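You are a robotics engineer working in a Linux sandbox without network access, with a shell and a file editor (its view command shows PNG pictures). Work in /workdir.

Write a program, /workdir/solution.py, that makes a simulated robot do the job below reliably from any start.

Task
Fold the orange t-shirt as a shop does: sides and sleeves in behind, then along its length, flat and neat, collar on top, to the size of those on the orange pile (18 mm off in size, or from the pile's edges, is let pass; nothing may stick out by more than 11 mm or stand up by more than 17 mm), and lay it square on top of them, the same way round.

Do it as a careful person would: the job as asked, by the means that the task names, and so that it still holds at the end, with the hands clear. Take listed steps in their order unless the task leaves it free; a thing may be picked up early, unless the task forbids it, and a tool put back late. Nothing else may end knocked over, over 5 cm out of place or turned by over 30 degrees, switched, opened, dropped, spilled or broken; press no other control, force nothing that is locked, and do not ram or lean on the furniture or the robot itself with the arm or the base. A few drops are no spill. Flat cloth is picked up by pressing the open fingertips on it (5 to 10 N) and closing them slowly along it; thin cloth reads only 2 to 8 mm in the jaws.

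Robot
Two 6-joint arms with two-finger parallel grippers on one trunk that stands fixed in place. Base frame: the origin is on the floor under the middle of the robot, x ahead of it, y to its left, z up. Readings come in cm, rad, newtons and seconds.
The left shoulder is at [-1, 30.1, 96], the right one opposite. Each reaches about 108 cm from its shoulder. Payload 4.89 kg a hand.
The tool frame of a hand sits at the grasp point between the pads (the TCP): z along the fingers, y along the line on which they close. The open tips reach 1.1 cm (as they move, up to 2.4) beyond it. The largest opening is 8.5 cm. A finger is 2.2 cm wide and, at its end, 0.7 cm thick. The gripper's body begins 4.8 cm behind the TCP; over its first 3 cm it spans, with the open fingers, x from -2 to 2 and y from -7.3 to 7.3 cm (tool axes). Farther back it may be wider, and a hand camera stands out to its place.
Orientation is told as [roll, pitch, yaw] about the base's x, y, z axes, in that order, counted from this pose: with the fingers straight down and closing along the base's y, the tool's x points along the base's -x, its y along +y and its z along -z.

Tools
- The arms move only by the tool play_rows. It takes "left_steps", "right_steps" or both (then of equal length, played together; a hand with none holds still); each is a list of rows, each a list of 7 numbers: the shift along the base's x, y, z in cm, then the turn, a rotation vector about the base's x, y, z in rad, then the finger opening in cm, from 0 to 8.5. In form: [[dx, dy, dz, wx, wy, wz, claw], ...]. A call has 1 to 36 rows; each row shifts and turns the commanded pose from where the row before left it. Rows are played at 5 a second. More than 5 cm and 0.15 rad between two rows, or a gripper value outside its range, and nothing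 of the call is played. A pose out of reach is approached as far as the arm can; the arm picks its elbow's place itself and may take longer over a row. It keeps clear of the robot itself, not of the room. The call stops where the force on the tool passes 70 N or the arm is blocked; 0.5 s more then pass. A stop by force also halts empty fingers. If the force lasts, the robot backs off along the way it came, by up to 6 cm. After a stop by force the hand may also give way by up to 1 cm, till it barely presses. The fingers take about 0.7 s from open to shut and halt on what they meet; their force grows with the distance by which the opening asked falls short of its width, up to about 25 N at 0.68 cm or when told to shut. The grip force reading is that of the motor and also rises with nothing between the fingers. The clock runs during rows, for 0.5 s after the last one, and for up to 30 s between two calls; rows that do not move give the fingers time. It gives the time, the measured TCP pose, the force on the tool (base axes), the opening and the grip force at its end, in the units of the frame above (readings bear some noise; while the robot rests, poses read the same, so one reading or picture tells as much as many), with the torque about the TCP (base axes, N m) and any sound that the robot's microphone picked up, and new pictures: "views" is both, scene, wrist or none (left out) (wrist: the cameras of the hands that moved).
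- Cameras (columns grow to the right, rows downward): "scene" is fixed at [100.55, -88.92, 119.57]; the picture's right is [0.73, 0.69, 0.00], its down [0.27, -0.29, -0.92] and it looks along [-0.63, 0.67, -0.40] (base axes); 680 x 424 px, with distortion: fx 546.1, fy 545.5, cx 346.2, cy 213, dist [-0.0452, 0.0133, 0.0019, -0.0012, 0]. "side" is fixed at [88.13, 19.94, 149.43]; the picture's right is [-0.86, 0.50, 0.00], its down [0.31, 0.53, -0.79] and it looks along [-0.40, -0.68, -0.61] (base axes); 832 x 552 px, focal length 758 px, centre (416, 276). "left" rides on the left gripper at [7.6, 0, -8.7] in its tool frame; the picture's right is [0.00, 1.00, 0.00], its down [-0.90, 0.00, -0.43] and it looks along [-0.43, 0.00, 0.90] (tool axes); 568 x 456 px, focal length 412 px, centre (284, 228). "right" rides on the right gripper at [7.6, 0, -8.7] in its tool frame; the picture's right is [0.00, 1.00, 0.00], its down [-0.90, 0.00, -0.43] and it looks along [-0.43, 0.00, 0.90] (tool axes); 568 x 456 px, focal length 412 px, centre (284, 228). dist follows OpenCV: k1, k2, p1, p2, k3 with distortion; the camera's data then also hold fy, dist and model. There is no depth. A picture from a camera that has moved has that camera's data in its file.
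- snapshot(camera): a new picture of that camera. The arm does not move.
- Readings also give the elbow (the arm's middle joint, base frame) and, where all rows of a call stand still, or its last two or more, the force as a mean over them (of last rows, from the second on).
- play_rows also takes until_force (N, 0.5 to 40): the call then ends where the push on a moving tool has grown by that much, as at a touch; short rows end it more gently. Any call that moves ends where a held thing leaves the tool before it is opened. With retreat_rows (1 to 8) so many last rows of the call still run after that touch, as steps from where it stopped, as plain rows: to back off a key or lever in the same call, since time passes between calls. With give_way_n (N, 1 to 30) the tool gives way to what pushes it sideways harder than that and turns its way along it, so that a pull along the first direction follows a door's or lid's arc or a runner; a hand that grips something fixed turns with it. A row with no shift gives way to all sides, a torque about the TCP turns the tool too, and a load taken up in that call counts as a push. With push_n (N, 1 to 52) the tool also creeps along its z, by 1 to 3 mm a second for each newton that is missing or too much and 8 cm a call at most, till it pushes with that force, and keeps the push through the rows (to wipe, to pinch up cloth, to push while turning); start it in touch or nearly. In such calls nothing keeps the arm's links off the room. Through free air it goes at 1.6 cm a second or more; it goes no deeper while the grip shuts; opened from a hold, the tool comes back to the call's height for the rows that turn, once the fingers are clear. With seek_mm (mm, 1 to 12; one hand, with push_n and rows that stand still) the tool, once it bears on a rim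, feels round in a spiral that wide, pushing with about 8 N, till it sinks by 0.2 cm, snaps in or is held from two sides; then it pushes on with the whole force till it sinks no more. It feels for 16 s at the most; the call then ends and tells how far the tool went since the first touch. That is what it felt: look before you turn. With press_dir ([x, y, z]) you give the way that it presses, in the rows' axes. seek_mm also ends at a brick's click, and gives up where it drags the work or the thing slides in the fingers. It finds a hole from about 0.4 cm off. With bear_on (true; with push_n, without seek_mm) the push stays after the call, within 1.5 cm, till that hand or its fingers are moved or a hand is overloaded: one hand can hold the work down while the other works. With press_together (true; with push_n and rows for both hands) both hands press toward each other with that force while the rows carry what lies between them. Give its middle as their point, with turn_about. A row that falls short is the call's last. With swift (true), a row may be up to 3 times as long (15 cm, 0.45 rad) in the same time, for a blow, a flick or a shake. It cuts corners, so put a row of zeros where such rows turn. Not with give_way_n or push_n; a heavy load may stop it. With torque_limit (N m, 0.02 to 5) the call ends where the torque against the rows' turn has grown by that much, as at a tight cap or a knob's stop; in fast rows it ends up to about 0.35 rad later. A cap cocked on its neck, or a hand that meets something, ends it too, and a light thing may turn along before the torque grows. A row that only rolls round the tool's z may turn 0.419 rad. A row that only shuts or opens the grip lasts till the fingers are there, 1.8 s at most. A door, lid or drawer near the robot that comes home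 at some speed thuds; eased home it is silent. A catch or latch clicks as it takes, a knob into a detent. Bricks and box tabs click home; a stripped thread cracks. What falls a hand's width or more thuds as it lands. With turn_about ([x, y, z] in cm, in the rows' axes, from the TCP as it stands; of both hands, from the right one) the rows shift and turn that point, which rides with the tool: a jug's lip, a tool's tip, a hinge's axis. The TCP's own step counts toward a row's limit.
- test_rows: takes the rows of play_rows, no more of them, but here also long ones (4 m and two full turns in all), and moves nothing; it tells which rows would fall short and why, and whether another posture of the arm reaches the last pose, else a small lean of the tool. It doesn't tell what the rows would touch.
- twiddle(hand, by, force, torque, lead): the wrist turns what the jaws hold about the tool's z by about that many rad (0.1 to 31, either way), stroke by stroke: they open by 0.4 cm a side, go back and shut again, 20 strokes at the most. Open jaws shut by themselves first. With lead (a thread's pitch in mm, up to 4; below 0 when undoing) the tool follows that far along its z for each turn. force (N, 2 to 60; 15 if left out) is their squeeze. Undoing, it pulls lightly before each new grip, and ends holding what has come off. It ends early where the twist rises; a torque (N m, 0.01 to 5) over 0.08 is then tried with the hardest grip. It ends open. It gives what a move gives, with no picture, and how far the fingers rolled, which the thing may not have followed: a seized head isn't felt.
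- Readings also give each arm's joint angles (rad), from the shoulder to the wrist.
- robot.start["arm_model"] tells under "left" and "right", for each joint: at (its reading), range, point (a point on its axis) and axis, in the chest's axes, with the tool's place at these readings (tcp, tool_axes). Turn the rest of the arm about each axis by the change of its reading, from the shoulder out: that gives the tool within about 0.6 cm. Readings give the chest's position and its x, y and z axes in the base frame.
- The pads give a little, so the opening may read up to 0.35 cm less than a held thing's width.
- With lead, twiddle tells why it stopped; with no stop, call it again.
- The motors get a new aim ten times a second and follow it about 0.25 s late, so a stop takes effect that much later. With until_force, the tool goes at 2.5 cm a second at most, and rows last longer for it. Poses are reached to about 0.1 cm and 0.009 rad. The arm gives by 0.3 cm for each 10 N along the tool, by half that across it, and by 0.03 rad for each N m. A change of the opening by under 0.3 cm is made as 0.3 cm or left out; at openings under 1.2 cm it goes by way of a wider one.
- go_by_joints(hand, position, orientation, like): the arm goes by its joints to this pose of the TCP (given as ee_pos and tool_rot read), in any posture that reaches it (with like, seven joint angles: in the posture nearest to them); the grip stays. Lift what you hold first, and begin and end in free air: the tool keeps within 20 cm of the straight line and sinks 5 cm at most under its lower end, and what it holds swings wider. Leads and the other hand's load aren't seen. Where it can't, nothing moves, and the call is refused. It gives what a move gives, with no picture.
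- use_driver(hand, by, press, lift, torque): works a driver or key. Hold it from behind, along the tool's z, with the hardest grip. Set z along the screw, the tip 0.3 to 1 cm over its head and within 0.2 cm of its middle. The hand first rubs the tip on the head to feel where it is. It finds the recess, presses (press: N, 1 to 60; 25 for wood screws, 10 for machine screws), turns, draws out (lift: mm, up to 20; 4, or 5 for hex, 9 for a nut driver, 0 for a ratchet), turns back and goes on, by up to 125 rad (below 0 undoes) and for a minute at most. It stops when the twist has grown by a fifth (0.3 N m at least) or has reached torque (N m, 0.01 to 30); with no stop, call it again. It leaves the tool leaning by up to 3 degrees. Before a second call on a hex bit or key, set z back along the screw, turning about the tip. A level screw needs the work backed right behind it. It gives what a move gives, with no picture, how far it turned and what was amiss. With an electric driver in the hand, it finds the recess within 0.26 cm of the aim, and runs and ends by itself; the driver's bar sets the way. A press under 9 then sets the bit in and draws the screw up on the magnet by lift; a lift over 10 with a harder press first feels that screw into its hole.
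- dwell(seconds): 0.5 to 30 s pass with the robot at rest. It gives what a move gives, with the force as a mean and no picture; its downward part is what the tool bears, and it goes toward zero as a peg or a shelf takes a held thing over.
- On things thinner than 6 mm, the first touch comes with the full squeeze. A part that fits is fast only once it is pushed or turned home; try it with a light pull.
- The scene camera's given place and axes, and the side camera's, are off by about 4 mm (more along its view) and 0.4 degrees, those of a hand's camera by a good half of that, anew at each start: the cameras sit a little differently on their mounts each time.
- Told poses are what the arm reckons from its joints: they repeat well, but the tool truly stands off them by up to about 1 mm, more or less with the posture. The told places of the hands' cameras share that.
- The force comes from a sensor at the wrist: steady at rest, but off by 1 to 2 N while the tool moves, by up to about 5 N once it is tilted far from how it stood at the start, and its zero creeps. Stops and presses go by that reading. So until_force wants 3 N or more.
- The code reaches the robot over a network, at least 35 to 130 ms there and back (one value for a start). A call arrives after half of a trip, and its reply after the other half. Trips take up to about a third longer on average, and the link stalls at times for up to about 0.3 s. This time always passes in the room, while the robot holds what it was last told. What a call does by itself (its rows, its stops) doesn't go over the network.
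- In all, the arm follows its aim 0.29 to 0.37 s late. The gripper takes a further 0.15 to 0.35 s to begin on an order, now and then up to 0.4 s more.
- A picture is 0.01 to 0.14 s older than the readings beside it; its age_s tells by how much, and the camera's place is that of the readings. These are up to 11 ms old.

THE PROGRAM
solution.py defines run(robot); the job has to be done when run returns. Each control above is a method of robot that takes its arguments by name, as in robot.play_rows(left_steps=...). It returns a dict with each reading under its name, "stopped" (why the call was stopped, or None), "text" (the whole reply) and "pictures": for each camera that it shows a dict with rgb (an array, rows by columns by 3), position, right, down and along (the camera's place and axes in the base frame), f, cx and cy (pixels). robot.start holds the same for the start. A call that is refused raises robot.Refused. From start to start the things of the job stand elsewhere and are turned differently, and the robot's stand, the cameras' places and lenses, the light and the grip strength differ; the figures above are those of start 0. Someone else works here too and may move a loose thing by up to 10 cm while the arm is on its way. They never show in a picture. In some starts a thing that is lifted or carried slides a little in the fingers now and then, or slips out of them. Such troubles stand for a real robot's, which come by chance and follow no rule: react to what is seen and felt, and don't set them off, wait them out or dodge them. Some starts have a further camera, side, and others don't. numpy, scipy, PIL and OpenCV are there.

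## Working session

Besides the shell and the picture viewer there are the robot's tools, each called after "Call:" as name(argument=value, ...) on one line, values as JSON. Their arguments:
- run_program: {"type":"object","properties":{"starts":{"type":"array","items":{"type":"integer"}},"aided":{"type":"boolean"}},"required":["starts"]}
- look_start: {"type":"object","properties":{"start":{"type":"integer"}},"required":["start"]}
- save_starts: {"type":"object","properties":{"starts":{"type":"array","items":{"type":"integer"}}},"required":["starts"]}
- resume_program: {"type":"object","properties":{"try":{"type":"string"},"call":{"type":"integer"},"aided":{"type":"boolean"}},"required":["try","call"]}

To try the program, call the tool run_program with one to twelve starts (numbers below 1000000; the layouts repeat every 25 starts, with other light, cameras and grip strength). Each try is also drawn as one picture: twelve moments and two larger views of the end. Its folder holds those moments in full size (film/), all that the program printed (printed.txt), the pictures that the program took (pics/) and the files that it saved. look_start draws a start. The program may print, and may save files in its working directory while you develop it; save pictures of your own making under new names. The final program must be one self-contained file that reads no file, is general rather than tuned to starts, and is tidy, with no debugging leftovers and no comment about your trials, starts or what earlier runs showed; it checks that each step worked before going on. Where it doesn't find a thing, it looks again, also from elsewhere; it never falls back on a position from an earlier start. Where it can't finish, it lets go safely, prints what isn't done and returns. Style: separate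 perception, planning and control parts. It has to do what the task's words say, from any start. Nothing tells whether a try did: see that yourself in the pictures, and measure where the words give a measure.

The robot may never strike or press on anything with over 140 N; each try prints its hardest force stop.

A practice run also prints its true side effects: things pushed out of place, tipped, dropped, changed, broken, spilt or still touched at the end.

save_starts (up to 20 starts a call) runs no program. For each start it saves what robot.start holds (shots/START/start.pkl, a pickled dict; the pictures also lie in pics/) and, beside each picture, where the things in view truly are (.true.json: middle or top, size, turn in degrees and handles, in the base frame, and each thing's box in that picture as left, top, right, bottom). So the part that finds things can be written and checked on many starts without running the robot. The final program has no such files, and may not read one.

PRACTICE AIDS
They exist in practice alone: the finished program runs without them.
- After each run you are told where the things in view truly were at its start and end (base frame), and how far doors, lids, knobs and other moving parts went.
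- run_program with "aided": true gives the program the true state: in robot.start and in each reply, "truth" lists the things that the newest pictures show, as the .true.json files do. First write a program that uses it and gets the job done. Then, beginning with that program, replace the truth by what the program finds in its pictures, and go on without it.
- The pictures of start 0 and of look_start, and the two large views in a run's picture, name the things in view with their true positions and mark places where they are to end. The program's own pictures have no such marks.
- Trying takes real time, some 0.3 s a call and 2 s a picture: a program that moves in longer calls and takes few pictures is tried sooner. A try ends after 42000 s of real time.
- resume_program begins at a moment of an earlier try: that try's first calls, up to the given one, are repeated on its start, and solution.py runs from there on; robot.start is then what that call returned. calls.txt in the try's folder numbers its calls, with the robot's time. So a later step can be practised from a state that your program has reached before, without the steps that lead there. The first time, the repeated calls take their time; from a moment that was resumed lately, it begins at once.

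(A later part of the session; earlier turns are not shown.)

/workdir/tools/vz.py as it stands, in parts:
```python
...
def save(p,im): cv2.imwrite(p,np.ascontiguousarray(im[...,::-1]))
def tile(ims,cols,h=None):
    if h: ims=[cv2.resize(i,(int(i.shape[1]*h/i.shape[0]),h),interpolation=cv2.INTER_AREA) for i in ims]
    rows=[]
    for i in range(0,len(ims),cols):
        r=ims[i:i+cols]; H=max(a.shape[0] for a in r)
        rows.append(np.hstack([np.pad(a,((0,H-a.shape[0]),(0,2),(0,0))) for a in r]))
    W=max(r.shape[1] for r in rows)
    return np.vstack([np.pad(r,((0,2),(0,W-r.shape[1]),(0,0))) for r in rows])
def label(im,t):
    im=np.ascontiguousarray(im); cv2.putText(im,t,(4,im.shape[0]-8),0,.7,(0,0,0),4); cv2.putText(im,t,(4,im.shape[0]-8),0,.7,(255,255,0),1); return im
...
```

```bash
cd /workdir; for s in runs/040_start* runs/037_start*; do echo $s; grep -E 'RELIEF' $s/log.txt | cut -c1-250; done; grep -B3 'passed its limit' runs/037_start176/log.txt | cut -c1-330
```

```text
runs/040_start200
  RELIEF 1 top 80.84 peaks [([5.0, 1.0], 83.2), ([6.0, 6.0], 83.0), ([1.0, -2.0], 82.9), ([-4.0, -9.0], 82.3), ([2.0, 6.0], 81.9), ([-8.0, -9.0], 81.5)] known 356 true top 83.4
  RELIEF 2 top 80.34 peaks [([6.0, 3.0], 81.8), ([7.0, -2.0], 81.2), ([7.0, 7.0], 81.1)] known 380 true top 82.1
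  RELIEF 3 top 80.54 peaks [([5.0, 4.0], 81.6)] known 384 true top 81.6
  RELIEF 4 top 80.34 peaks [([5.0, 4.0], 81.3)] known 389 true top 81.5
  RELIEF 5 top 80.44 peaks [([6.0, 3.0], 81.6), ([7.0, -3.0], 81.2)] known 383 true top 81.7
  RELIEF 6 top 80.24 peaks [([6.0, 3.0], 81.4)] known 390 true top 81.6
  RELIEF 7 top 80.44 peaks [([5.0, 3.0], 81.5)] known 388 true top 81.5
  RELIEF 8 top 80.34 peaks [([5.0, 3.0], 81.3)] known 389 true top 81.5
runs/040_start202
  RELIEF 1 top 80.27 peaks [([-8.0, -9.0], 82.1), ([9.0, -10.0], 82.0), ([-4.0, -10.0], 81.6), ([9.0, -5.0], 81.5), ([-9.0, -4.0], 81.3), ([-6.0, 9.0], 81.1), ([-9.0, 0.0], 81.0), ([-5.0, -6.0], 81.0), ([9.0, -1.0], 81.0)] known 367 true top 82.0
  RELIEF 2 top 80.07 peaks [([-6.0, 9.0], 80.8), ([9.0, -3.0], 80.8)] known 381 true top 81.1
runs/040_start205
  RELIEF 1 top 80.12 peaks [([8.0, -10.0], 81.4), ([-7.0, -10.0], 81.0), ([2.0, -11.0], 81.0), ([4.0, -2.0], 81.0), ([-2.0, -12.0], 80.9), ([6.0, 2.0], 80.9)] known 370 true top 81.6
  RELIEF 2 top 80.02 peaks [] known 384 true top 80.9
runs/040_start206
  RELIEF 1 top 80.94 peaks [([-1.0, -5.0], 82.9), ([-6.0, -5.0], 82.6), ([4.0, -6.0], 82.4), ([-8.0, -1.0], 82.0), ([-6.0, 2.0], 81.9), ([-3.0, -1.0], 81.8), ([3.0, -2.0], 81.8), ([-5.0, -10.0], 81.6)] known 365 true top 83.1
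  RELIEF 2 top 80.64 peaks [([-2.0, -5.0], 81.9), ([-8.0, -4.0], 81.7), ([3.0, -5.0], 81.7), ([-7.0, 8.0], 81.6), ([-1.0, -1.0], 81.5), ([-6.0, -9.0], 81.4), ([-8.0, 0.0], 81.3)] known 371 true top 82.0
  RELIEF 3 top 80.64 peaks [([-7.0, -5.0], 81.8), ([3.0, -5.0], 81.8), ([-2.0, -5.0], 81.7), ([-8.0, -0.0], 81.4), ([-8.0, 6.0], 81.4), ([-6.0, -10.0], 81.3), ([8.0, -8.0], 81.3)] known 373 true top 81.8
  RELIEF 4 top 80.54 peaks [([-7.0, -5.0], 81.6), ([3.0, -5.0], 81.6), ([-3.0, -5.0], 81.5), ([-8.0, 0.0], 81.3), ([-7.0, 9.0], 81.2), ([-7.0, -10.0], 81.2), ([7.0, -8.0], 81.2)] known 375 true top 81.7
runs/040_start210
  RELIEF 1 top 80.06 peaks [([-8.0, 2.0], 81.5), ([10.0, 9.0], 81.2), ([-8.0, -9.0], 81.1), ([-8.0, 8.0], 81.0), ([-8.0, -4.0], 81.0), ([9.0, -1.0], 80.8)] known 407 true top 81.8
  RELIEF 2 top 79.76 peaks [([-7.0, 8.0], 80.9), ([-8.0, 2.0], 80.7), ([9.0, -1.0], 80.6), ([5.0, -5.0], 80.5), ([10.0, -6.0], 80.5)] known 414 true top 81.2
  RELIEF 3 top 79.76 peaks [([-9.0, -1.0], 80.5), ([-8.0, 7.0], 80.5), ([4.0, -5.0], 80.5)] known 420 true top 80.9
runs/040_start212
runs/040_start213
  RELIEF 1 top 80.57 peaks [([-8.0, -9.0], 81.8), ([-6.0, 9.0], 81.7), ([4.0, 10.0], 81.7), ([-8.0, -3.0], 81.6), ([-3.0, -5.0], 81.5), ([-8.0, 1.0], 81.4), ([-4.0, -11.0], 81.4), ([9.0, -0.0], 81.4), ([9.0, 9.0], 81.4)] known 366 true top 82.3
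  RELIEF 2 top 80.37 peaks [([9.0, -1.0], 81.3), ([10.0, 9.0], 81.2), ([9.0, -6.0], 81.1)] known 380 true top 81.3
  RELIEF 3 top 80.17 peaks [([-8.0, -8.0], 80.9)] known 384 true top 81.1
runs/040_start215
  RELIEF 1 top 79.99 peaks [([9.0, -9.0], 81.9), ([9.0, -4.0], 81.3), ([3.0, -7.0], 81.2), ([6.0, -11.0], 81.2), ([6.0, 8.0], 81.1), ([8.0, 3.0], 80.8), ([-8.0, 4.0], 80.7)] known 386 true top 82.3
  RELIEF 2 top 79.99 peaks [([-8.0, 5.0], 80.7), ([9.0, 3.0], 80.7)] known 398 true top 81.7
runs/040_start218
  RELIEF 1 top 80.38 peaks [([8.0, -7.0], 82.8), ([-7.0, 10.0], 82.4), ([4.0, -9.0], 82.0), ([-0.0, -5.0], 81.9), ([5.0, -4.0], 81.5), ([9.0, -2.0], 81.5), ([-2.0, -1.0], 81.4)] known 359 true top 82.8
  RELIEF 2 top 80.38 peaks [([9.0, -4.0], 81.3), ([7.0, 6.0], 81.2), ([-9.0, -8.0], 81.1), ([-2.0, -1.0], 81.1), ([7.0, -11.0], 81.1)] known 370 true top 81.4
  RELIEF 3 top 80.38 peaks [([8.0, -10.0], 81.2), ([-9.0, -8.0], 81.1), ([-7.0, 7.0], 81.1), ([-2.0, 0.0], 81.1)] known 370 true top 81.2
  RELIEF 4 top 80.28 peaks [([-9.0, -8.0], 81.0), ([9.0, -6.0], 81.0)] known 375 true top 81.2
runs/040_start219
  RELIEF 1 top 80.21 peaks [([-8.0, -8.0], 81.2), ([-8.0, -3.0], 81.1), ([-7.0, 4.0], 81.1)] known 338 true top 81.8
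  RELIEF 2 top 80.11 peaks [([7.0, -10.0], 80.8), ([8.0, -5.0], 80.8)] known 347 true top 81.8
runs/040_start221
  RELIEF 1 top 81.36 peaks [([-2.0, -3.0], 83.4), ([-7.0, -6.0], 82.8), ([-9.0, -1.0], 82.3), ([-2.0, 1.0], 82.3), ([3.0, -5.0], 82.3), ([-7.0, 8.0], 82.1), ([2.0, -0.0], 82.1)] known 369 true top 83.3
  RELIEF 2 top 80.96 peaks [([-3.0, -4.0], 82.2), ([-7.0, 8.0], 81.9), ([-1.0, -1.0], 81.9), ([-9.0, -6.0], 81.8), ([-7.0, -10.0], 81.8), ([5.0, -8.0], 81.8)] known 371 true top 82.1
  RELIEF 3 top 80.86 peaks [([-3.0, -4.0], 82.0), ([5.0, -8.0], 81.8), ([7.0, -4.0], 81.7), ([-8.0, -6.0], 81.6), ([2.0, -4.0], 81.6)] known 383 true top 82.0
  RELIEF 4 top 80.66 peaks [([-3.0, -4.0], 81.8), ([-1.0, -1.0], 81.5), ([-9.0, -6.0], 81.4)] known 386 true top 81.8
  RELIEF 5 top 80.76 peaks [([-3.0, -4.0], 81.9), ([-8.0, -6.0], 81.6), ([-1.0, -1.0], 81.5)] known 385 true top 81.8
runs/040_start223
  RELIEF 1 top 80.38 peaks [([-8.0, -11.0], 82.0), ([-9.0, 2.0], 81.7), ([-5.0, -8.0], 81.6), ([-9.0, -3.0], 81.5), ([-5.0, -1.0], 81.3), ([8.0, -10.0], 81.1)] known 384 true top 81.9
  RELIEF 2 top 80.38 peaks [([-8.0, -10.0], 81.2), ([8.0, -10.0], 81.1)] known 388 true top 81.0
  RELIEF 3 top 80.28 peaks [([-8.0, -5.0], 81.0), ([-7.0, -10.0], 81.0), ([7.0, -10.0], 81.0), ([9.0, -5.0], 81.0)] known 389 true top 81.0
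runs/037_start176
  RELIEF 1 top 80.27 peaks [([2.0, -11.0], 82.9), ([7.0, -10.0], 82.5), ([10.0, -8.0], 82.2), ([7.0, 3.0], 81.8), ([4.0, -4.0], 81.6), ([-3.0, -3.0], 81.4), ([9.0, -2.0], 81.4), ([8.0, 9.0], 81.1), ([-4.0, -8.0], 81.0)] known 411 true top 83.3
  RELIEF 2 top 80.07 peaks [([13.0, -7.0], 82.7), ([4.0, -11.0], 81.5), ([7.0, -9.0], 81.5), ([9.0, -3.0], 81.2), ([-4.0, -2.0], 81.1), ([7.0, 9.0], 81.0), ([9.0, 2.0], 81.0), ([-2.0, -11.0], 80.9)] known 426 true top 81.8
  RELIEF 3 top 79.87 peaks [([13.0, -7.0], 82.6), ([3.0, -12.0], 81.3), ([8.0, -8.0], 81.3), ([7.0, 9.0], 81.0), ([9.0, 1.0], 81.0), ([4.0, -4.0], 80.9), ([9.0, -4.0], 80.8), ([1.0, 1.0], 80.6)] known 425 true top 81.6
  RELIEF 4 top 79.97 peaks [([13.0, -8.0], 82.8), ([6.0, -11.0], 81.3), ([5.0, -4.0], 81.1), ([9.0, -3.0], 81.1), ([8.0, -7.0], 80.9), ([9.0, 4.0], 80.8), ([8.0, 9.0], 80.7)] known 425 true top 81.4
  RELIEF 5 top 79.77 peaks [([13.0, -7.0], 82.5), ([6.0, -11.0], 81.1), ([5.0, -4.0], 80.9), ([9.0, -3.0], 80.9), ([8.0, -7.0], 80.8), ([8.0, 4.0], 80.6), ([1.0, 0.0], 80.5), ([5.0, 0.0], 80.5), ([8.0, 9.0], 80.5)] known 430 true top 81.4
  RELIEF 6 top 80.07 peaks [([8.0, -7.0], 81.5), ([-6.0, 11.0], 81.4), ([8.0, -2.0], 81.3), ([8.0, 2.0], 81.2), ([4.0, -11.0], 80.8)] known 391 true top 81.9
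  RELIEF 7 top 79.97 peaks [([8.0, -9.0], 81.0), ([8.0, -4.0], 80.7)] known 397 true top 81.2
  RELIEF 8 top 79.87 peaks [([-9.0, -9.0], 80.6)] known 399 true top 80.9
runs/037_start178
  RELIEF 1 top 80.85 peaks [([0.0, -8.0], 83.8), ([3.0, -4.0], 83.6), ([-6.0, 3.0], 83.5), ([-4.0, -12.0], 83.5), ([4.0, -0.0], 82.9), ([-7.0, -3.0], 81.7), ([-2.0, 3.0], 81.7)] known 410 true top 83.6
  RELIEF 2 top 80.85 peaks [([-0.0, -9.0], 83.8), ([3.0, -5.0], 83.7), ([-6.0, 3.0], 83.6), ([-4.0, -12.0], 83.6), ([4.0, -1.0], 83.1), ([-7.0, -2.0], 81.8), ([5.0, 4.0], 81.7)] known 408 true top 83.6
runs/037_start181
runs/037_start183
  RELIEF 1 top 80.11 peaks [([-7.0, -9.0], 81.7), ([-7.0, -4.0], 81.3), ([-3.0, -5.0], 81.2), ([-5.0, -1.0], 81.0), ([9.0, -9.0], 81.0), ([9.0, -3.0], 80.9)] known 374 true top 82.2
  RELIEF 2 top 79.71 peaks [([9.0, -2.0], 80.6), ([-8.0, -9.0], 80.5), ([-4.0, -5.0], 80.4)] known 390 true top 81.2
  RELIEF 3 top 79.71 peaks [([-4.0, -5.0], 80.5)] known 391 true top 81.1
  RELIEF 4 top 79.81 peaks [([-4.0, -6.0], 80.5)] known 389 true top 81.1
runs/037_start187
runs/037_start192
  RELIEF 1 top 80.43 peaks [([-6.0, 9.0], 81.8), ([6.0, 2.0], 81.8), ([-9.0, -1.0], 81.7), ([-9.0, -8.0], 81.4), ([6.0, -3.0], 81.3)] known 343 true top 82.5
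  RELIEF 2 top 80.23 peaks [([-9.0, 1.0], 81.2), ([-9.0, -5.0], 80.9), ([5.0, -9.0], 80.9), ([6.0, 0.0], 80.9)] known 361 true top 81.6
  RELIEF 3 top 80.23 peaks [([-9.0, 2.0], 81.0), ([-9.0, -4.0], 80.9), ([-6.0, 10.0], 80.9), ([6.0, 0.0], 80.9)] known 360 true top 81.6
  RELIEF 4 top 80.23 peaks [([-9.0, -3.0], 80.9)] known 359 true top 81.6
#304 [6708s] t=661.6 n=15   L[35.9,28.6,80.0] [0.0,-0.0,-1.46] F[0.3,0.0,-0.5] o4.63 g0.1
#305 [6719s] t=663.7 n=7 {'until_force': 6.0}  L[36.0,28.6,76.5] [0.0,-0.0,-1.46] F[1.3,0.2,0.1] o4.63 g0.0
#306 [6720s] t=665.0 n=3 {'push_n': 6.0}  L[36.0,28.7,76.1] [0.0,0.0,-1.46] F[1.0,0.3,6.5] o4.63 g0.5
#307 [6776s] t=667.5 n=4  stopped in row 4 (left hand): the force on the tool passed its limit at 77 N (the readings are from after the stop); the commanded pose is now the measured one L[35.9,28.6,76.4] [-0.0,0.0,-1.46] F[0.5,0.3,-0.7] o0.36 g29.6
```

```bash
cd /workdir; ls runs/040_start219 runs/040_start219/film; ls runs/040_start219/pics | tail -12; cat tools/stackcheck.py | head -50; cat tools/vz.py
```

```text
runs/040_start219:
calls.txt
film
film.png
log.txt
pics
printed.txt
raw01_survey.png
raw02_string.png
raw03_string.png
raw04_ends.png
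raw05_cuffs.png
raw06_hem.png
raw07_hem.png
raw08_crease.png
raw09_sidefold.png
raw10_lengthfold.png
raw11_placed.png
relief01_stack.png
relief02_stack.png
solution.py
top01_survey.png
top02_string.png
top03_string.png
top04_ends.png
top05_cuffs.png
top06_hem.png
top07_hem.png
top08_crease.png
top09_sidefold.png
top10_lengthfold.png
top11_placed.png

runs/040_start219/film:
00_0s.png
01_27s.png
02_47s.png
03_75s.png
04_94s.png
05_125s.png
06_148s.png
07_190s.png
08_225s.png
09_286s.png
10_342s.png
11_403s.png
202_right.json
202_right.png
204_right.json
204_right.png
216_right.json
216_right.png
218_right.json
218_right.png
220_right.json
220_right.png
222_right.json
222_right.png
import sys,glob,re,json,os,pickle; sys.path.insert(0,'/workdir'); sys.path.insert(0,'tools')
import numpy as np,cv2
import solution as S
def load(d,n):
    f=sorted(glob.glob(d+'/pics/*_right.png'))[n][:-4]; p={k:np.array(v) if isinstance(v,list) else v for k,v in json.load(open(f+'.json')).items()}
    p['rgb']=np.ascontiguousarray(cv2.imread(f+'.png')[...,::-1]); return p
def cases(runs):
    for d in runs:
        snaps=[]; pile=None
        for l in open(d+'/log.txt'):
            m=re.match(r'#(\d+) snap right',l)
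            if m: snaps.append(len(snaps)+1)
            m=re.match(r'  PILE True \[([^\]]*)\] (\S+) \[([^\]]*)\] top (\S+)',l)
            if m: pile=S.Box(S.Frame(np.array(m[1].split(),float),S.heading(np.radians(float(m[2])+90))),np.array(m[3].split(),float)); top=float(m[4])
            if 'TRUE corners' in l:
                key=f'/tmp/sc_{os.path.basename(d)}_{snaps[-1]}.pkl'
                if os.path.exists(key): r=pickle.load(open(key,'rb'))
                else:
                    r=S.Relief([load(d,n) for n in snaps[-4:-1]],pile.frame,top-4,top+6); pickle.dump(r,open(key,'wb'))
                v=S.TopView([load(d,snaps[-1])],top+1.3); b=min(v.blobs(),key=lambda b:S.distance(S.points_of(b),pile.frame.origin).min())
                yield d,snaps[-1],l.strip()[27:],S.Cloth(v,b),r,pile,top
if __name__=='__main__':
  for d,n,t,c,r,pile,top in cases(sys.argv[1:]):
    print(d[5:],n,t)
    uv=pile.frame.local(c.points); h=pile.size/2
    print('    out',[round(float((s*uv[:,a]).max()-h[a]),1) for a in (0,1) for s in (1,-1)],'top',round(r.top()-top,1),'peaks',[(pile.frame.local(p[:2]).round().tolist(),round(float(p[2]-r.top()),1)) for p in r.peaks(r.top()+.7)])
    for inset in ():
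        o=[]
        for a in (0,1):
            for s in (1,-1):
                for k in (1,-1):
                    m=(np.abs(s*r.uv[...,a]-h[a]+inset)<.25)&(np.abs(k*r.uv[...,1-a]-5.5)<3)
                    z=r.z[m&r.known]; o.append('%4.1f/%2d'%(np.percentile(z,60)-top if len(z) else -9,10*len(z)/m.sum()))
        print('    in',inset,' '.join(o))
    print('    ',{k:round(float(v),2) for k,v in S.stack_flaws(c,r,pile,top).items()})
import json, numpy as np, cv2, glob, os, sys
def load(path):
    base=path[:-4] if path.endswith('.png') else path
    j=base+'.json'
    if not os.path.exists(j):
        j=os.path.join(os.path.dirname(base),'000_'+base.split('_')[-1]+'.json')
    c=json.load(open(j)); c={k:(np.array(v) if isinstance(v,list) else v) for k,v in c.items()}
    c['rgb']=cv2.imread(base+'.png')[...,::-1].copy(); return c
def project(c,P):
    d=np.asarray(P,float)-c['position']; z=d@c['along']; x=d@c['right']/z; y=d@c['down']/z
    if 'dist' in c:
        k1,k2,p1,p2,k3=c['dist']; r2=np.minimum(x*x+y*y,2); k=1+k1*r2+k2*r2*r2
        x,y=x*k+2*p1*x*y+p2*(r2+2*x*x),y*k+p1*(r2+2*y*y)+2*p2*x*y
    return np.stack([np.where(z>0,c['f']*x+c['cx'],-1e3),c.get('fy',c['f'])*y+c['cy']],-1)
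def ortho(c,z=74,xr=(20,130),yr=(-110,90),ppc=5):
    X,Y=np.meshgrid(xr[1]-np.arange(int((xr[1]-xr[0])*ppc))/ppc,yr[1]-np.arange(int((yr[1]-yr[0])*ppc))/ppc,indexing='ij')
    uv=project(c,np.stack([X,Y,np.full_like(X,z)],-1)).astype(np.float32)
    return cv2.remap(c['rgb'],uv[...,0],uv[...,1],cv2.INTER_LINEAR)
def grid(im,xr,yr,ppc,step=10):
    im=im.copy(); ov=im.copy()
    for x in range(int(np.ceil(xr[0]/step))*step,int(xr[1])+1,step):
        r=int(round((xr[1]-x)*ppc)); cv2.line(ov,(0,r),(im.shape[1],r),(0,255,255),1); cv2.putText(im,str(x),(0,r-2),0,.4,(0,255,255),1);cv2.putText(ov,str(x),(0,r-2),0,.4,(0,255,255),1)
    for y in range(int(np.ceil(yr[0]/step))*step,int(yr[1])+1,step):
        r=int(round((yr[1]-y)*ppc)); cv2.line(ov,(r,0),(r,im.shape[0]),(0,255,255),1); cv2.putText(im,str(y),(r+2,12),0,.4,(0,255,255),1);cv2.putText(ov,str(y),(r+2,12),0,.4,(0,255,255),1)
    return cv2.addWeighted(im,.75,ov,.25,0)
def save(p,im): cv2.imwrite(p,np.ascontiguousarray(im[...,::-1]))
def tile(ims,cols,h=None):
    if h: ims=[cv2.resize(i,(int(i.shape[1]*h/i.shape[0]),h),interpolation=cv2.INTER_AREA) for i in ims]
    rows=[]
    for i in range(0,len(ims),cols):
        r=ims[i:i+cols]; H=max(a.shape[0] for a in r)
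        rows.append(np.hstack([np.pad(a,((0,H-a.shape[0]),(0,2),(0,0))) for a in r]))
    W=max(r.shape[1] for r in rows)
    return np.vstack([np.pad(r,((0,2),(0,W-r.shape[1]),(0,0))) for r in rows])
def label(im,t):
    im=np.ascontiguousarray(im); cv2.putText(im,t,(4,im.shape[0]-8),0,.7,(0,0,0),4); cv2.putText(im,t,(4,im.shape[0]-8),0,.7,(255,255,0),1); return im
if __name__=='__main__':
    run=sys.argv[1]; cols=int(sys.argv[2]); h=int(sys.argv[3]); pats=sys.argv[4:] or ['*']
    fs=sorted(set(f for p in pats for f in glob.glob(f'{run}/pics/{p}.png')))
    fs=[f for f in fs if not os.path.basename(f).startswith('000')]
    save('view/m.jpg',tile([label(cv2.imread(f)[...,::-1],os.path.basename(f)[:-4]) for f in fs],cols,h))
```

```bash
cd /workdir; cat > tools/nearp.py <<'EOF'
import re,glob,numpy as np
B={'L':(6,42),'R':(6,-42)}; out=[]; n=0
for d in sorted(glob.glob('runs/0*')):
    try: L=open(d+'/log.txt').read().split('\n')
    except: continue
    mv=''
    for i,l in enumerate(L[:-1]):
        if l.startswith('MOVE'): mv=l.split()[1]
        if 'passed its limit' in l: print('STOP',d,mv,re.sub(r'\(the read.*one ','',l)[:260])
        if 'push_n' in l and 'push_n' not in L[i+1]:
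            for h,p,r,o in re.findall(r'([LR])\[([^\]]*)\] \[([^\]]*)\] F\[[^\]]*\] o(\S+)',l):
                p=np.array(p.split(','),float); rad=np.hypot(*(p[:2]-B[h])); n+=1
                m=re.search(h+r'\[[^\]]*\] \[[^\]]*\] (F\[[^\]]*\] o\S+ g\S+)',L[i+1])
                if rad<41: out.append((round(rad,1),d[5:],mv,h,p.tolist(),r,o,m and m[1],'STOP' if 'passed' in L[i+1] else ''))
print(n)
for o in sorted(out): print(*o)
EOF
python3 tools/nearp.py | cut -c1-300
```

```text
STOP runs/037_start176 string #307 [6776s] t=667.5 n=4  stopped in row 4 (left hand): the force on the tool passed its limit at 77 N L[35.9,28.6,76.4] [-0.0,0.0,-1.46] F[0.5,0.3,-0.7] o0.36 g29.6
STOP runs/040_start213 string #55 [1294s] t=111.0 n=4  stopped in row 4 (left hand): the force on the tool passed its limit at 86 N L[36.0,40.9,76.6] [0.0,0.0,1.4] F[1.7,0.8,3.7] o0.36 g29.6
STOP runs/040_start213 string #56 [1306s] t=111.6 n=23  stopped in row 1 (left hand): the force on the tool passed its limit at 78 N L[35.9,40.9,76.5] [0.0,0.0,1.4] F[-0.1,-0.4,1.9] o0.36 g30.1
STOP runs/040_start213 string PUTDOWN stopped in row 1 (left hand): the force on the tool passed its limit at 78 N (the readings are from after the stop); the commanded pose is now the measured one
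STOP runs/040_start215 side #54 [1330s] t=109.7 n=4  stopped in row 3 (left hand): the force on the tool passed its limit at 71 N L[35.0,29.6,76.4] [-0.0,0.0,-1.06] F[0.2,0.7,1.5] o0.52 g28.0 R[65.8,14.8,76.7] [-0.0,-0.0,0.46] F[-0.4,0.2,1.7] o0.4 g27.8
1149
23.7 000_startM side L [29.5, 39.1, 77.0] -0.23,0.09,-1.33 4.6 F[0,0,0] o0.3 g40 
26.7 010_start8 side L [32.5, 45.0, 76.4] -0.08,0.04,-0.98 4.68 F[-0.6,0.1,3.0] o0.36 g24.9 
26.7 010_start8 side L [32.6, 44.1, 76.5] -0.09,0.01,-1.36 4.68 F[0.3,-0.3,1.5] o0.36 g23.8 
26.9 010_start8 side L [32.7, 45.0, 76.4] -0.09,0.03,-1.09 4.61 F[-0.5,0.0,0.2] o0.43 g4.6 
27.0 010_start8 side L [32.8, 44.9, 76.4] -0.1,0.0,-1.36 4.64 F[-0.3,0.1,-0.3] o0.36 g24.9 
27.5 006_start3  L [31.68, 32.15, 76.66] 0.02, -0.02, -0.77 0.0 F[-1.0, 0.1, 1.4] o0.0 g31.1 
28.0 010_start4 side L [32.3, 32.5, 76.5] -0.04,0.01,-1.74 3.68 F[1.6,0.3,5.9] o0.51 g3.6 
28.2 010_start4 side L [32.7, 32.8, 76.5] -0.04,0.01,-1.7 3.65 F[0.5,0.5,4.0] o0.24 g20.6 
28.2 035_start129 cuffs L [32.7, 32.8, 76.4] -0.02,0.04,-0.7 4.64 F[-0.4,0.3,3.8] o0.41 g33.7 
28.5 010_start4 side L [32.6, 31.9, 76.6] -0.05,0.01,-1.7 3.65 F[0.4,0.4,3.8] o0.4 g2.6 
29.1 035_start127 crease L [28.9, 24.1, 76.5] 0.0,0.05,-0.66 3.64 F[-0.6,-0.3,3.8] o0.44 g4.8 
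29.1 035_start130 crease L [29.5, 24.8, 76.5] 0.01,0.05,-0.41 3.64 F[0.2,0.3,0.5] o0.24 g27.4 
29.2 035_start132 side L [30.0, 25.4, 76.4] 0.01,-0.0,-0.88 4.17 F[-0.6,0.0,3.7] o0.23 g34.7 
29.3 011_start26 cuffs L [34.1, 33.8, 76.2] 0.01,-0.0,-1.05 4.68 F[0.7,-1.0,2.1] o0.39 g26.8 
29.7 035_start132 cuffs L [32.8, 29.3, 76.3] 0.0,-0.0,-0.35 4.6 F[0.9,1.6,6.1] o0.35 g34.9 
29.9 040_start213 string L [35.9, 40.9, 76.2] 0.0,-0.0,1.4 4.64 F[1.7,0.8,3.7] o0.36 g29.6 STOP
30.2 006_start1  L [36.11, 39.93, 76.78] -0.0, -0.0, 0.69 0.68 F[-0.6, 0.7, 0.6] o0.65 g4.4 
30.7 037_start176 string L [34.5, 30.6, 76.2] 0.01,-0.0,-0.48 4.72 F[1.5,-0.9,0.4] o0.41 g30.1 
31.5 040_start215 side L [35.0, 29.6, 76.1] -0.0,0.0,-1.06 4.6 F[0.2,0.7,1.5] o0.52 g28.0 STOP
32.3 010_start3 side L [32.6, 23.6, 76.6] 0.0,-0.0,0.32 4.64 F[-0.6,-0.3,4.7] o0.74 g16.4 
32.3 035_start127 crease L [29.5, 19.8, 76.5] 0.0,0.0,-0.4 3.6 F[-0.6,0.3,5.8] o0.36 g3.5 
32.4 040_start205 string L [38.4, 42.8, 76.2] -0.0,0.0,1.98 4.69 F[-0.7,-0.6,5.2] o0.61 g27.1 
32.7 035_start130 side L [28.6, 18.4, 76.6] -0.0,0.0,-0.59 3.36 F[0.1,0.2,2.6] o0.24 g28.0 
32.8 036_start155 side L [31.7, 21.7, 76.4] 0.0,-0.0,-0.94 4.2 F[0.6,-0.6,4.7] o0.32 g4.1 
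32.8 037_start176 string L [36.0, 28.7, 76.1] 0.0,0.0,-1.46 4.63 F[0.5,0.3,-0.7] o0.36 g29.6 STOP
33.1 036_start149 hem L [37.4, 52.6, 76.3] 0.0,0.0,-1.53 4.62 F[0.5,-0.8,3.1] o0.41 g3.3 
33.2 035_start132 crease L [32.3, 21.7, 76.5] 0.0,-0.0,-0.29 3.67 F[-0.3,-0.2,4.0] o0.39 g7.6 
33.5 010_start8 side L [39.3, 45.2, 76.3] 0.0,-0.0,-1.0 4.64 F[-6.6,-2.8,38.3] o0.4 g25.3 
33.5 035_start130 crease L [39.4, 44.2, 76.4] 0.0,0.0,-0.45 3.67 F[-0.2,0.0,0.9] o0.21 g27.7 
33.6 011_start33 crease L [32.7, 21.6, 76.5] -0.0,-0.01,-0.39 3.59 F[0.9,0.3,5.2] o0.43 g6.5 
33.9 010_start17 side L [38.2, 31.5, 76.2] 0.0,-0.0,-0.9 4.69 F[-2.2,0.0,3.4] o0.49 g5.1 
33.9 010_start4 side L [36.4, 26.9, 76.4] 0.01,0.0,-1.67 3.65 F[0.6,-1.0,8.6] o0.4 g1.9 
34.0 010_start1 side L [37.0, 28.0, 76.2] 0.0,-0.0,-1.33 4.64 F[1.1,1.8,6.8] o0.23 g40.7 
34.0 035_start132 side L [33.6, 22.2, 76.3] -0.0,-0.0,0.75 4.64 F[0.7,-0.4,5.7] o0.35 g15.8 
34.0 037_start183 string L [38.6, 51.5, 76.2] -0.0,-0.0,1.87 4.64 F[-0.8,-1.1,3.9] o0.51 g40.5 
34.5 011_start28 side L [40.5, 41.7, 76.2] 0.0,-0.0,-1.34 4.69 F[-2.5,-2.6,10.4] o0.33 g31.7 
34.5 040_start210 hem L [39.8, 48.7, 76.2] 0.0,-0.01,-1.2 4.68 F[-0.1,-0.8,4.8] o0.56 g18.4 
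34.7 035_start127 string L [40.0, 49.0, 76.4] -0.0,-0.0,1.32 4.64 F[-0.2,0.0,4.6] o0.52 g4.4 
34.8 011_start28 string L [40.5, 37.4, 76.2] 0.0,0.0,-1.41 4.65 F[-1.5,-1.0,7.7] o0.36 g31.7 
34.8 036_start149 crease L [32.5, 19.4, 76.5] 0.0,-0.0,-0.52 3.59 F[0.7,0.2,3.5] o0.48 g5.6 
34.8 037_start183 string L [39.0, 52.9, 76.2] -0.0,-0.0,1.44 4.64 F[-0.5,-0.6,4.7] o0.47 g41.1 
34.9 010_start4 ends L [40.4, 47.9, 76.1] -0.0,0.0,-1.39 4.64 F[-0.1,-0.3,3.4] o0.72 g8.8 
35.0 010_start3 side L [35.4, 23.0, 76.5] 0.0,-0.0,-1.86 4.6 F[-0.2,-0.4,3.2] o0.55 g27.5 
35.0 040_start202 side L [33.1, 19.8, 76.4] 0.0,-0.0,-1.02 4.17 F[-0.8,-0.6,3.5] o0.33 g22.6 
35.2 000_startM side L [39.4, 30.9, 76.6] 0.0,-0.0,-1.79 3.6 F[0,0,0] o0.3 g40 
35.2 035_start130 cuffs L [31.8, 18.1, 76.4] 0.0,-0.01,-0.38 4.65 F[-0.3,0.1,3.1] o0.45 g8.8 
35.2 037_start183 string L [39.3, 53.3, 76.4] -0.0,0.0,2.01 4.6 F[0.3,0.1,1.4] o0.65 g7.3 
35.3 010_start3 string L [37.1, 25.4, 76.2] 0.0,-0.0,-1.53 4.64 F[-0.8,0.5,4.0] o0.43 g38.0 
35.6 040_start210 string L [41.0, 48.5, 76.2] -0.0,0.0,-1.19 4.72 F[1.0,0.8,1.1] o0.76 g18.1 
36.0 037_start176 hem R [33.4, -18.7, 76.2] 0.0,-0.0,0.46 4.68 F[-1.0,1.1,3.8] o0.28 g29.3 
36.0 040_start218 ends L [41.6, 36.7, 76.3] -0.0,0.0,-0.61 4.6 F[0.0,-0.7,3.3] o0.34 g33.0 
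36.1 035_start130 ends L [41.9, 45.9, 76.4] -0.0,0.0,-2.18 4.65 F[0.5,-0.1,3.8] o0.38 g28.2 
36.2 036_start149 side L [32.8, 17.7, 76.5] 0.01,0.0,-0.94 4.11 F[-0.5,-0.7,3.5] o0.3 g31.8 
36.2 040_start221 hem R [38.7, -26.4, 76.3] 0.0,-0.01,0.89 4.64 F[0.4,0.9,3.6] o0.52 g17.9 
36.5 040_start210 side L [37.9, 24.3, 76.4] 0.0,-0.0,-1.02 4.16 F[-0.6,-1.0,3.0] o0.24 g25.8 
36.6 010_start8 ends L [40.6, 53.8, 76.2] 0.0,-0.0,-1.52 4.64 F[0.3,1.0,5.4] o0.61 g12.9 
37.0 010_start17 side L [39.1, 25.4, 76.2] 0.0,-0.01,-1.34 4.58 F[-0.9,0.3,1.5] o0.53 g2.0 
37.3 035_start130 cuffs L [32.2, 15.4, 76.4] 0.0,-0.0,-0.33 4.58 F[0.4,0.2,2.5] o0.49 g4.1 
37.4 011_start29 ends L [41.6, 30.7, 76.4] -0.0,0.0,-1.44 4.64 F[-1.0,0.9,9.1] o0.48 g4.7 
37.8 037_start176 hem R [35.4, -18.2, 76.1] 0.0,-0.0,1.49 4.61 F[-0.4,0.3,1.3] o0.28 g29.2 
37.9 010_start17 side R [40.1, -25.4, 76.2] 0.0,0.0,1.34 4.65 F[0.2,-0.7,3.5] o0.49 g20.9 
38.0 035_start127 ends L [43.3, 49.3, 76.1] -0.0,0.0,-1.41 4.64 F[0.0,-0.5,6.6] o0.72 g6.3 
38.3 040_start213 crease L [34.6, 16.5, 76.5] -0.0,-0.0,-0.54 3.67 F[-0.5,-0.5,5.7] o0.43 g6.2 
38.3 040_start219 ends L [43.8, 36.0, 76.3] -0.0,0.0,-1.62 4.69 F[-0.5,-0.1,3.6] o0.51 g2.5 
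38.6 035_start132 crease L [43.4, 51.4, 76.5] 0.0,-0.0,-1.36 3.63 F[0.3,0.0,3.2] o0.43 g11.9 
39.1 035_start127 length R [36.9, -18.0, 76.6] -0.03,-0.19,2.23 4.32 F[-0.9,-0.2,3.4] o0.32 g32.0 
39.2 006_start3  L [41.87, 26.2, 76.66] -0.0, 0.01, 1.46 0.66 F[-0.6, 0.4, -1.0] o0.35 g38.3 
39.5 011_start26 crease L [33.9, 14.0, 76.5] 0.0,-0.0,-0.95 4.08 F[-1.2,-1.5,4.4] o0.31 g27.0 
39.5 035_start130 string L [43.0, 28.2, 76.4] -0.0,-0.0,-1.83 4.65 F[-0.4,0.0,3.3] o0.38 g27.9 
39.6 035_start132 side L [45.5, 40.0, 76.2] 0.01,-0.0,-1.34 4.68 F[1.2,1.5,6.8] o0.35 g34.5 
39.8 035_start129 length L [44.4, 31.4, 76.8] 0.01,-0.18,-2.62 4.35 F[0.3,1.7,3.1] o0.27 g33.6 
39.9 036_start149 string L [43.7, 28.8, 76.6] 0.0,-0.0,-0.88 4.62 F[0.5,-0.3,3.5] o0.41 g31.9 
40.1 040_start215 ends L [39.5, 20.0, 76.4] -0.0,-0.0,-0.7 4.64 F[-0.5,0.7,2.9] o0.68 g2.9 
40.2 040_start205 length L [46.2, 41.9, 76.7] 0.01,-0.2,-2.61 4.32 F[-0.4,1.4,4.7] o0.31 g26.7 
40.3 040_start213 side L [35.2, 14.2, 76.4] 0.0,-0.0,-0.95 4.18 F[-1.7,-1.4,3.5] o0.25 g30.5 
40.5 006_start1  L [44.37, 29.06, 76.68] -0.01, 0.0, 1.48 0.3 F[0.0, 0.3, 0.1] o0.3 g40.9 
40.7 040_start205 ends L [45.4, 52.1, 76.2] 0.0,0.0,-1.47 4.62 F[-0.6,-1.0,5.6] o0.61 g27.2 
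40.9 040_start219 cuffs R [35.5, -13.6, 76.3] -0.0,-0.0,1.19 4.69 F[0.4,-1.0,3.3] o0.75 g6.5 
```

```bash
cd /workdir; python3 - <<'EOF'
import sys; sys.path.insert(0,'tools')
from vz import *
ims=[]
for s in (219,215):
    fs=sorted(glob.glob(f'runs/040_start{s}/pics/*_right.png'))[-4:-1]
    for f in fs:
        im=cv2.imread(f)[...,::-1]
        r_,g_=im[...,0].astype(int),im[...,1].astype(int); m=(r_-g_>0.25*(r_+g_))&(r_>40)
        r,c=np.argwhere(m).mean(0).astype(int); r=max(r-130,0); c=max(c-130,0)
        crop=im[r:r+260,c:c+260].astype(float); crop=np.clip(crop*200/np.percentile(crop[...,0],90),0,255).astype(np.uint8)
        ims.append(label(cv2.resize(crop,None,fx=2.2,fy=2.2,interpolation=cv2.INTER_CUBIC),f[9:17]))
save('view/m.jpg',tile(ims,3))
EOF
```

```text
(no output)
```

View /workdir/view/m.jpg

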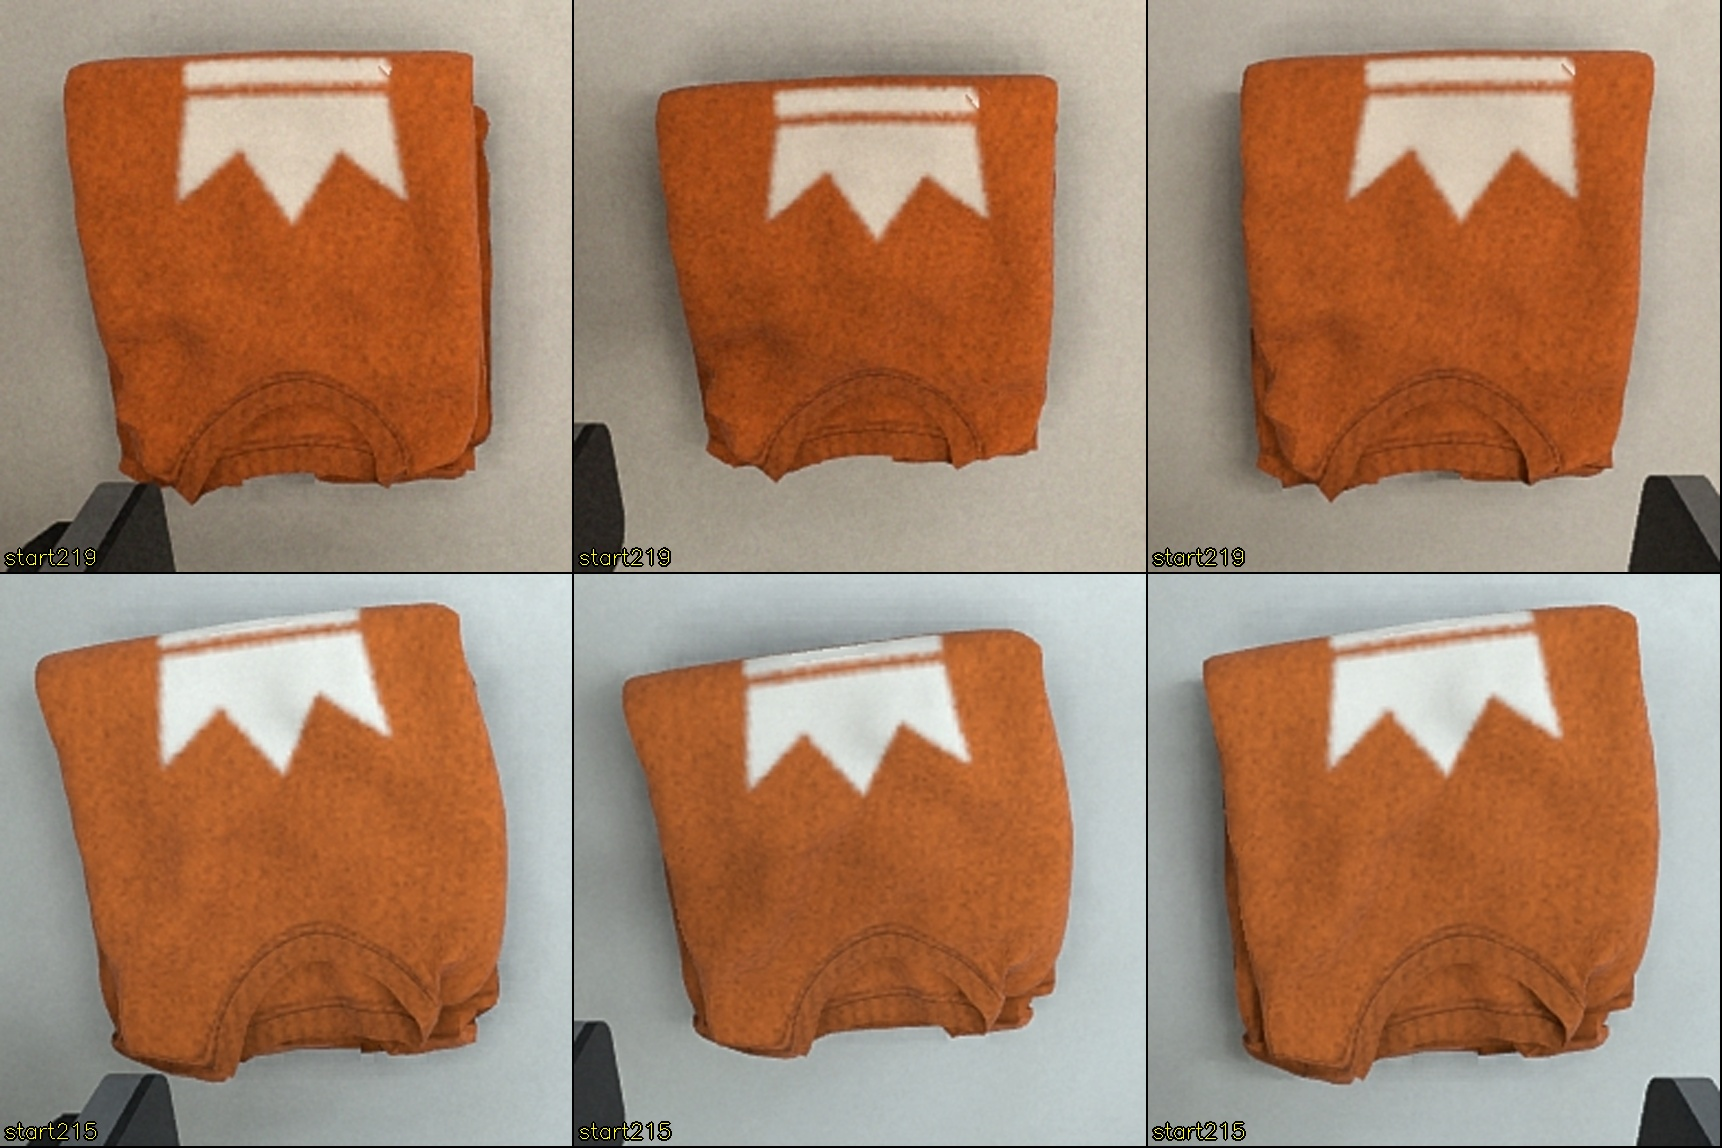

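```bash
cd /workdir; cat > tools/shp.py <<'EOF'
import re,glob,sys,numpy as np
names=sys.argv[2].split(',')
for d in sorted(glob.glob('runs/0*')):
    if int(d[5:8])<int(sys.argv[1]): continue
    try: L=open(d+'/log.txt').read().split('\n')
    except: continue
    mv=''
    for i,l in enumerate(L[:-1]):
        if l.startswith('MOVE'): mv=l[5:l.index('{')].strip()
        if 'LOOK' in l: k=l.split()[1]
        if 'push_n' in l and 'push_n' not in L[i+1] and mv in names:
            P=r'([LR])\[([^\]]*)\] \[([^\]]*)\] F\[([^\]]*)\] o(\S+) g(\S+)'
            print(d[5:].replace('start',''),k,mv[:5],' | '.join(f"{a[0]} {a[1]} r{a[2]} Fz{a[3].split(',')[2]} -> z{b[1].split(',')[2]} Fz{b[3].split(',')[2]} o{b[4]} g{b[5]}"+(' EMPTY' if float(b[4])<.09 else '') for a,b in zip(re.findall(P,l),re.findall(P,L[i+1]))))
EOF
python3 tools/shp.py 36 "length fold,drawing"
```

```text
036_148 10 lengt L 68.5,44.5,76.6 r0.01,-0.17,-2.7 Fz6.9 -> z76.8 Fz5.0 o0.21 g37.4 | R 53.0,36.4,76.8 r0.0,-0.17,0.45 Fz4.8 -> z77.0 Fz4.4 o0.48 g6.8
036_149 10 lengt L 53.0,46.4,76.7 r0.0,-0.16,-2.53 Fz4.6 -> z77.0 Fz3.0 o0.44 g31.9 | R 38.6,36.0,76.7 r-0.0,-0.17,0.61 Fz3.1 -> z76.9 Fz2.6 o0.37 g32.0
036_150 12 lengt L 62.5,-36.5,77.0 r-0.08,-0.32,-0.43 Fz5.3 -> z77.0 Fz2.2 o0.0 g26.5 EMPTY | R 77.9,-43.9,76.6 r-0.01,-0.18,2.7 Fz7.3 -> z76.8 Fz6.9 o0.33 g42.1
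036_155 7 lengt L 52.1,48.1,76.6 r0.02,-0.18,-2.54 Fz4.4 -> z76.9 Fz2.6 o0.24 g27.0 | R 39.1,37.2,76.7 r0.01,-0.18,0.6 Fz6.1 -> z77.0 Fz5.3 o0.41 g25.8
037_176 8 lengt L 49.1,34.9,76.8 r-0.01,-0.18,-2.49 Fz4.5 -> z77.1 Fz4.9 o0.41 g29.9 | R 34.7,25.9,76.6 r-0.02,-0.18,0.65 Fz3.6 -> z76.9 Fz3.5 o0.36 g29.3
037_176 20 lengt L 57.4,40.6,76.6 r0.0,-0.17,-2.53 Fz6.1 -> z76.9 Fz4.4 o0.24 g30.0 | R 43.0,31.0,76.7 r-0.0,-0.18,0.61 Fz4.1 -> z76.9 Fz3.0 o0.2 g29.9
037_176 30 lengt L 50.4,35.8,76.7 r0.0,-0.18,-2.53 Fz5.6 -> z76.9 Fz4.2 o0.2 g30.1 | R 36.4,26.4,76.7 r-0.0,-0.18,0.61 Fz4.6 -> z76.9 Fz4.2 o0.32 g29.1
037_178 8 lengt L 63.6,45.8,76.7 r0.0,-0.16,-2.61 Fz5.3 -> z76.9 Fz5.0 o0.32 g22.4 | R 48.3,37.7,76.6 r-0.01,-0.18,0.53 Fz5.7 -> z76.8 Fz4.6 o0.32 g22.7
037_181 15 lengt L 78.6,38.6,76.8 r-0.01,-0.17,-2.72 Fz4.4 -> z76.9 Fz4.5 o0.36 g20.2 | R 62.7,33.1,76.6 r0.01,-0.23,0.42 Fz6.0 -> z76.8 Fz4.6 o0.0 g16.5 EMPTY
037_181 16 lengt L 79.0,38.0,76.7 r-0.02,-0.18,-2.73 Fz6.4 -> z77.0 Fz4.8 o0.33 g20.0 | R 63.3,33.2,76.6 r0.0,-0.23,0.41 Fz6.8 -> z76.8 Fz4.3 o0.2 g19.8
037_183 13 lengt L 53.0,38.9,76.7 r-0.02,-0.18,-2.45 Fz5.5 -> z77.0 Fz3.5 o0.29 g41.2 | R 38.9,29.6,76.6 r-0.02,-0.18,0.69 Fz5.1 -> z76.9 Fz3.7 o0.15 g40.7
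037_187 8 lengt L 47.4,12.7,76.7 r0.01,-0.18,-0.38 Fz5.1 -> z76.9 Fz3.0 o0.41 g4.8 | R 63.3,7.2,76.7 r-0.0,-0.18,2.76 Fz4.8 -> z76.9 Fz4.5 o0.24 g21.7
037_192 7 lengt L 66.4,47.4,76.7 r0.01,-0.18,-2.62 Fz6.2 -> z77.0 Fz2.5 o0.31 g38.8 | R 52.3,38.0,76.8 r0.0,-0.18,0.54 Fz5.0 -> z77.0 Fz4.4 o0.16 g39.3
037_192 16 lengt L 56.5,33.6,76.6 r0.01,-0.19,-2.71 Fz4.9 -> z76.9 Fz5.9 o0.21 g37.1 | R 42.4,26.9,76.7 r-0.0,-0.21,0.43 Fz7.0 -> z76.9 Fz5.4 o0.31 g40.1
040_200 13 lengt L 58.4,18.4,76.6 r0.0,-0.18,-2.1 Fz5.5 -> z76.9 Fz4.1 o0.23 g40.9 | R 50.0,3.5,76.7 r0.0,-0.18,1.04 Fz5.1 -> z76.9 Fz2.1 o0.23 g40.3
040_202 7 lengt L 56.4,46.0,76.7 r0.01,-0.17,-2.62 Fz5.2 -> z77.0 Fz5.2 o0.27 g23.0 | R 41.3,37.1,76.8 r0.0,-0.17,0.51 Fz3.4 -> z77.0 Fz3.1 o0.24 g22.6
040_205 13 lengt L 46.2,41.9,76.7 r0.01,-0.2,-2.61 Fz4.7 -> z77.0 Fz4.7 o0.31 g26.7 | R 32.5,33.7,76.6 r-0.0,-0.19,0.54 Fz5.6 -> z76.9 Fz4.1 o0.31 g26.3
040_206 10 drawi L 50.9,-7.0,76.7 r-0.0,-0.19,-1.0 Fz4.9 -> z76.9 Fz4.1 o0.19 g38.9 | R 59.1,-21.3,76.5 r-0.01,-0.19,2.14 Fz4.8 -> z76.7 Fz5.1 o0.59 g4.7
040_206 11 lengt L 46.2,-9.7,76.7 r0.0,-0.19,-1.05 Fz3.9 -> z76.9 Fz2.4 o0.24 g39.1 | R 54.1,-24.0,76.5 r-0.01,-0.19,2.09 Fz4.4 -> z76.8 Fz3.8 o0.35 g38.6
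040_206 27 drawi L 76.7,41.0,76.7 r-0.01,0.18,0.53 Fz4.7 -> z76.9 Fz3.7 o0.27 g38.5 | R 62.3,32.0,76.5 r0.0,-0.19,0.54 Fz5.3 -> z76.8 Fz5.4 o0.27 g38.8
040_206 28 lengt L 67.9,55.6,76.7 r-0.01,0.18,0.55 Fz3.8 -> z76.9 Fz3.6 o0.35 g38.4 | R 53.2,45.8,76.7 r0.09,-0.52,0.53 Fz4.2 -> z76.8 Fz1.8 o0.32 g39.1
040_210 13 lengt L 61.2,50.4,76.6 r-0.02,0.17,0.54 Fz4.2 -> z76.9 Fz2.7 o0.28 g26.3 | R 47.1,40.0,76.8 r0.01,-0.17,0.54 Fz5.6 -> z77.0 Fz3.6 o0.36 g26.9
040_212 8 drawi L 54.8,13.7,76.8 r-0.02,-0.16,-0.8 Fz5.4 -> z77.0 Fz4.8 o0.31 g31.7 | R 65.4,-0.4,76.6 r-0.03,-0.16,2.34 Fz6.0 -> z76.9 Fz6.1 o0.28 g31.5
040_212 9 lengt L 42.9,2.1,75.4 r-0.03,-0.16,-0.82 Fz0.8 -> z75.6 Fz-0.9 o0.0 g24.6 EMPTY | R 52.5,-12.9,76.6 r-0.04,-0.15,2.33 Fz6.6 -> z76.8 Fz5.2 o0.25 g26.1
040_212 16 drawi L 55.3,13.5,76.8 r-0.01,-0.16,-0.78 Fz5.6 -> z77.0 Fz3.8 o0.0 g25.7 EMPTY | R 66.0,-0.5,76.6 r-0.03,-0.16,2.36 Fz6.7 -> z76.9 Fz4.2 o0.47 g6.9
040_212 17 drawi L 55.4,13.9,76.8 r-0.0,-0.17,-0.79 Fz5.7 -> z77.0 Fz3.2 o0.0 g24.3 EMPTY | R 67.2,1.1,76.6 r-0.01,-0.17,2.36 Fz5.7 -> z76.9 Fz5.9 o0.37 g31.4
040_213 11 lengt L 57.6,43.4,76.8 r-0.02,-0.18,-2.53 Fz5.3 -> z77.0 Fz3.7 o0.4 g29.7 | R 42.9,35.0,76.7 r-0.02,-0.18,0.61 Fz4.1 -> z76.9 Fz2.8 o0.0 g24.0 EMPTY
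040_213 12 lengt L 58.6,42.8,76.7 r-0.02,-0.18,-2.53 Fz6.6 -> z76.9 Fz4.9 o0.36 g30.2 | R 43.5,35.2,76.6 r-0.03,-0.18,0.61 Fz3.7 -> z76.9 Fz2.9 o0.22 g29.4
040_215 9 lengt L 56.2,39.6,76.7 r0.01,-0.19,-2.52 Fz4.6 -> z76.9 Fz1.1 o0.0 g21.9 EMPTY | R 42.9,29.8,76.7 r0.01,-0.18,0.62 Fz4.8 -> z77.0 Fz3.9 o0.2 g26.2
040_215 10 lengt L 56.8,40.0,76.7 r0.01,-0.18,-2.54 Fz4.5 -> z76.9 Fz2.4 o0.2 g28.1 | R 43.2,29.5,76.8 r0.01,-0.18,0.61 Fz4.2 -> z77.0 Fz3.0 o0.16 g27.8
040_218 8 lengt L 51.6,40.5,76.7 r0.0,-0.18,-2.62 Fz3.7 -> z76.9 Fz3.7 o0.15 g33.0 | R 36.8,32.3,76.8 r-0.0,-0.18,0.52 Fz5.2 -> z77.0 Fz3.7 o0.34 g32.3
040_219 9 lengt L 50.7,40.3,76.8 r0.0,-0.2,-2.44 Fz3.8 -> z77.1 Fz1.5 o0.24 g23.8 | R 38.9,30.3,76.8 r0.0,-0.2,0.7 Fz4.3 -> z77.0 Fz3.4 o0.44 g7.7
040_221 7 lengt L 64.7,44.6,76.5 r0.0,-0.18,-2.63 Fz6.2 -> z76.7 Fz5.5 o0.29 g33.1 | R 49.8,36.0,76.8 r0.0,-0.18,0.52 Fz4.4 -> z77.0 Fz2.5 o0.33 g33.1
040_223 9 lengt L 55.4,47.6,76.6 r0.0,-0.18,-2.28 Fz5.1 -> z76.8 Fz6.0 o0.28 g37.9 | R 44.6,34.8,76.8 r0.0,-0.18,0.86 Fz4.8 -> z77.0 Fz2.6 o0.28 g37.7
```

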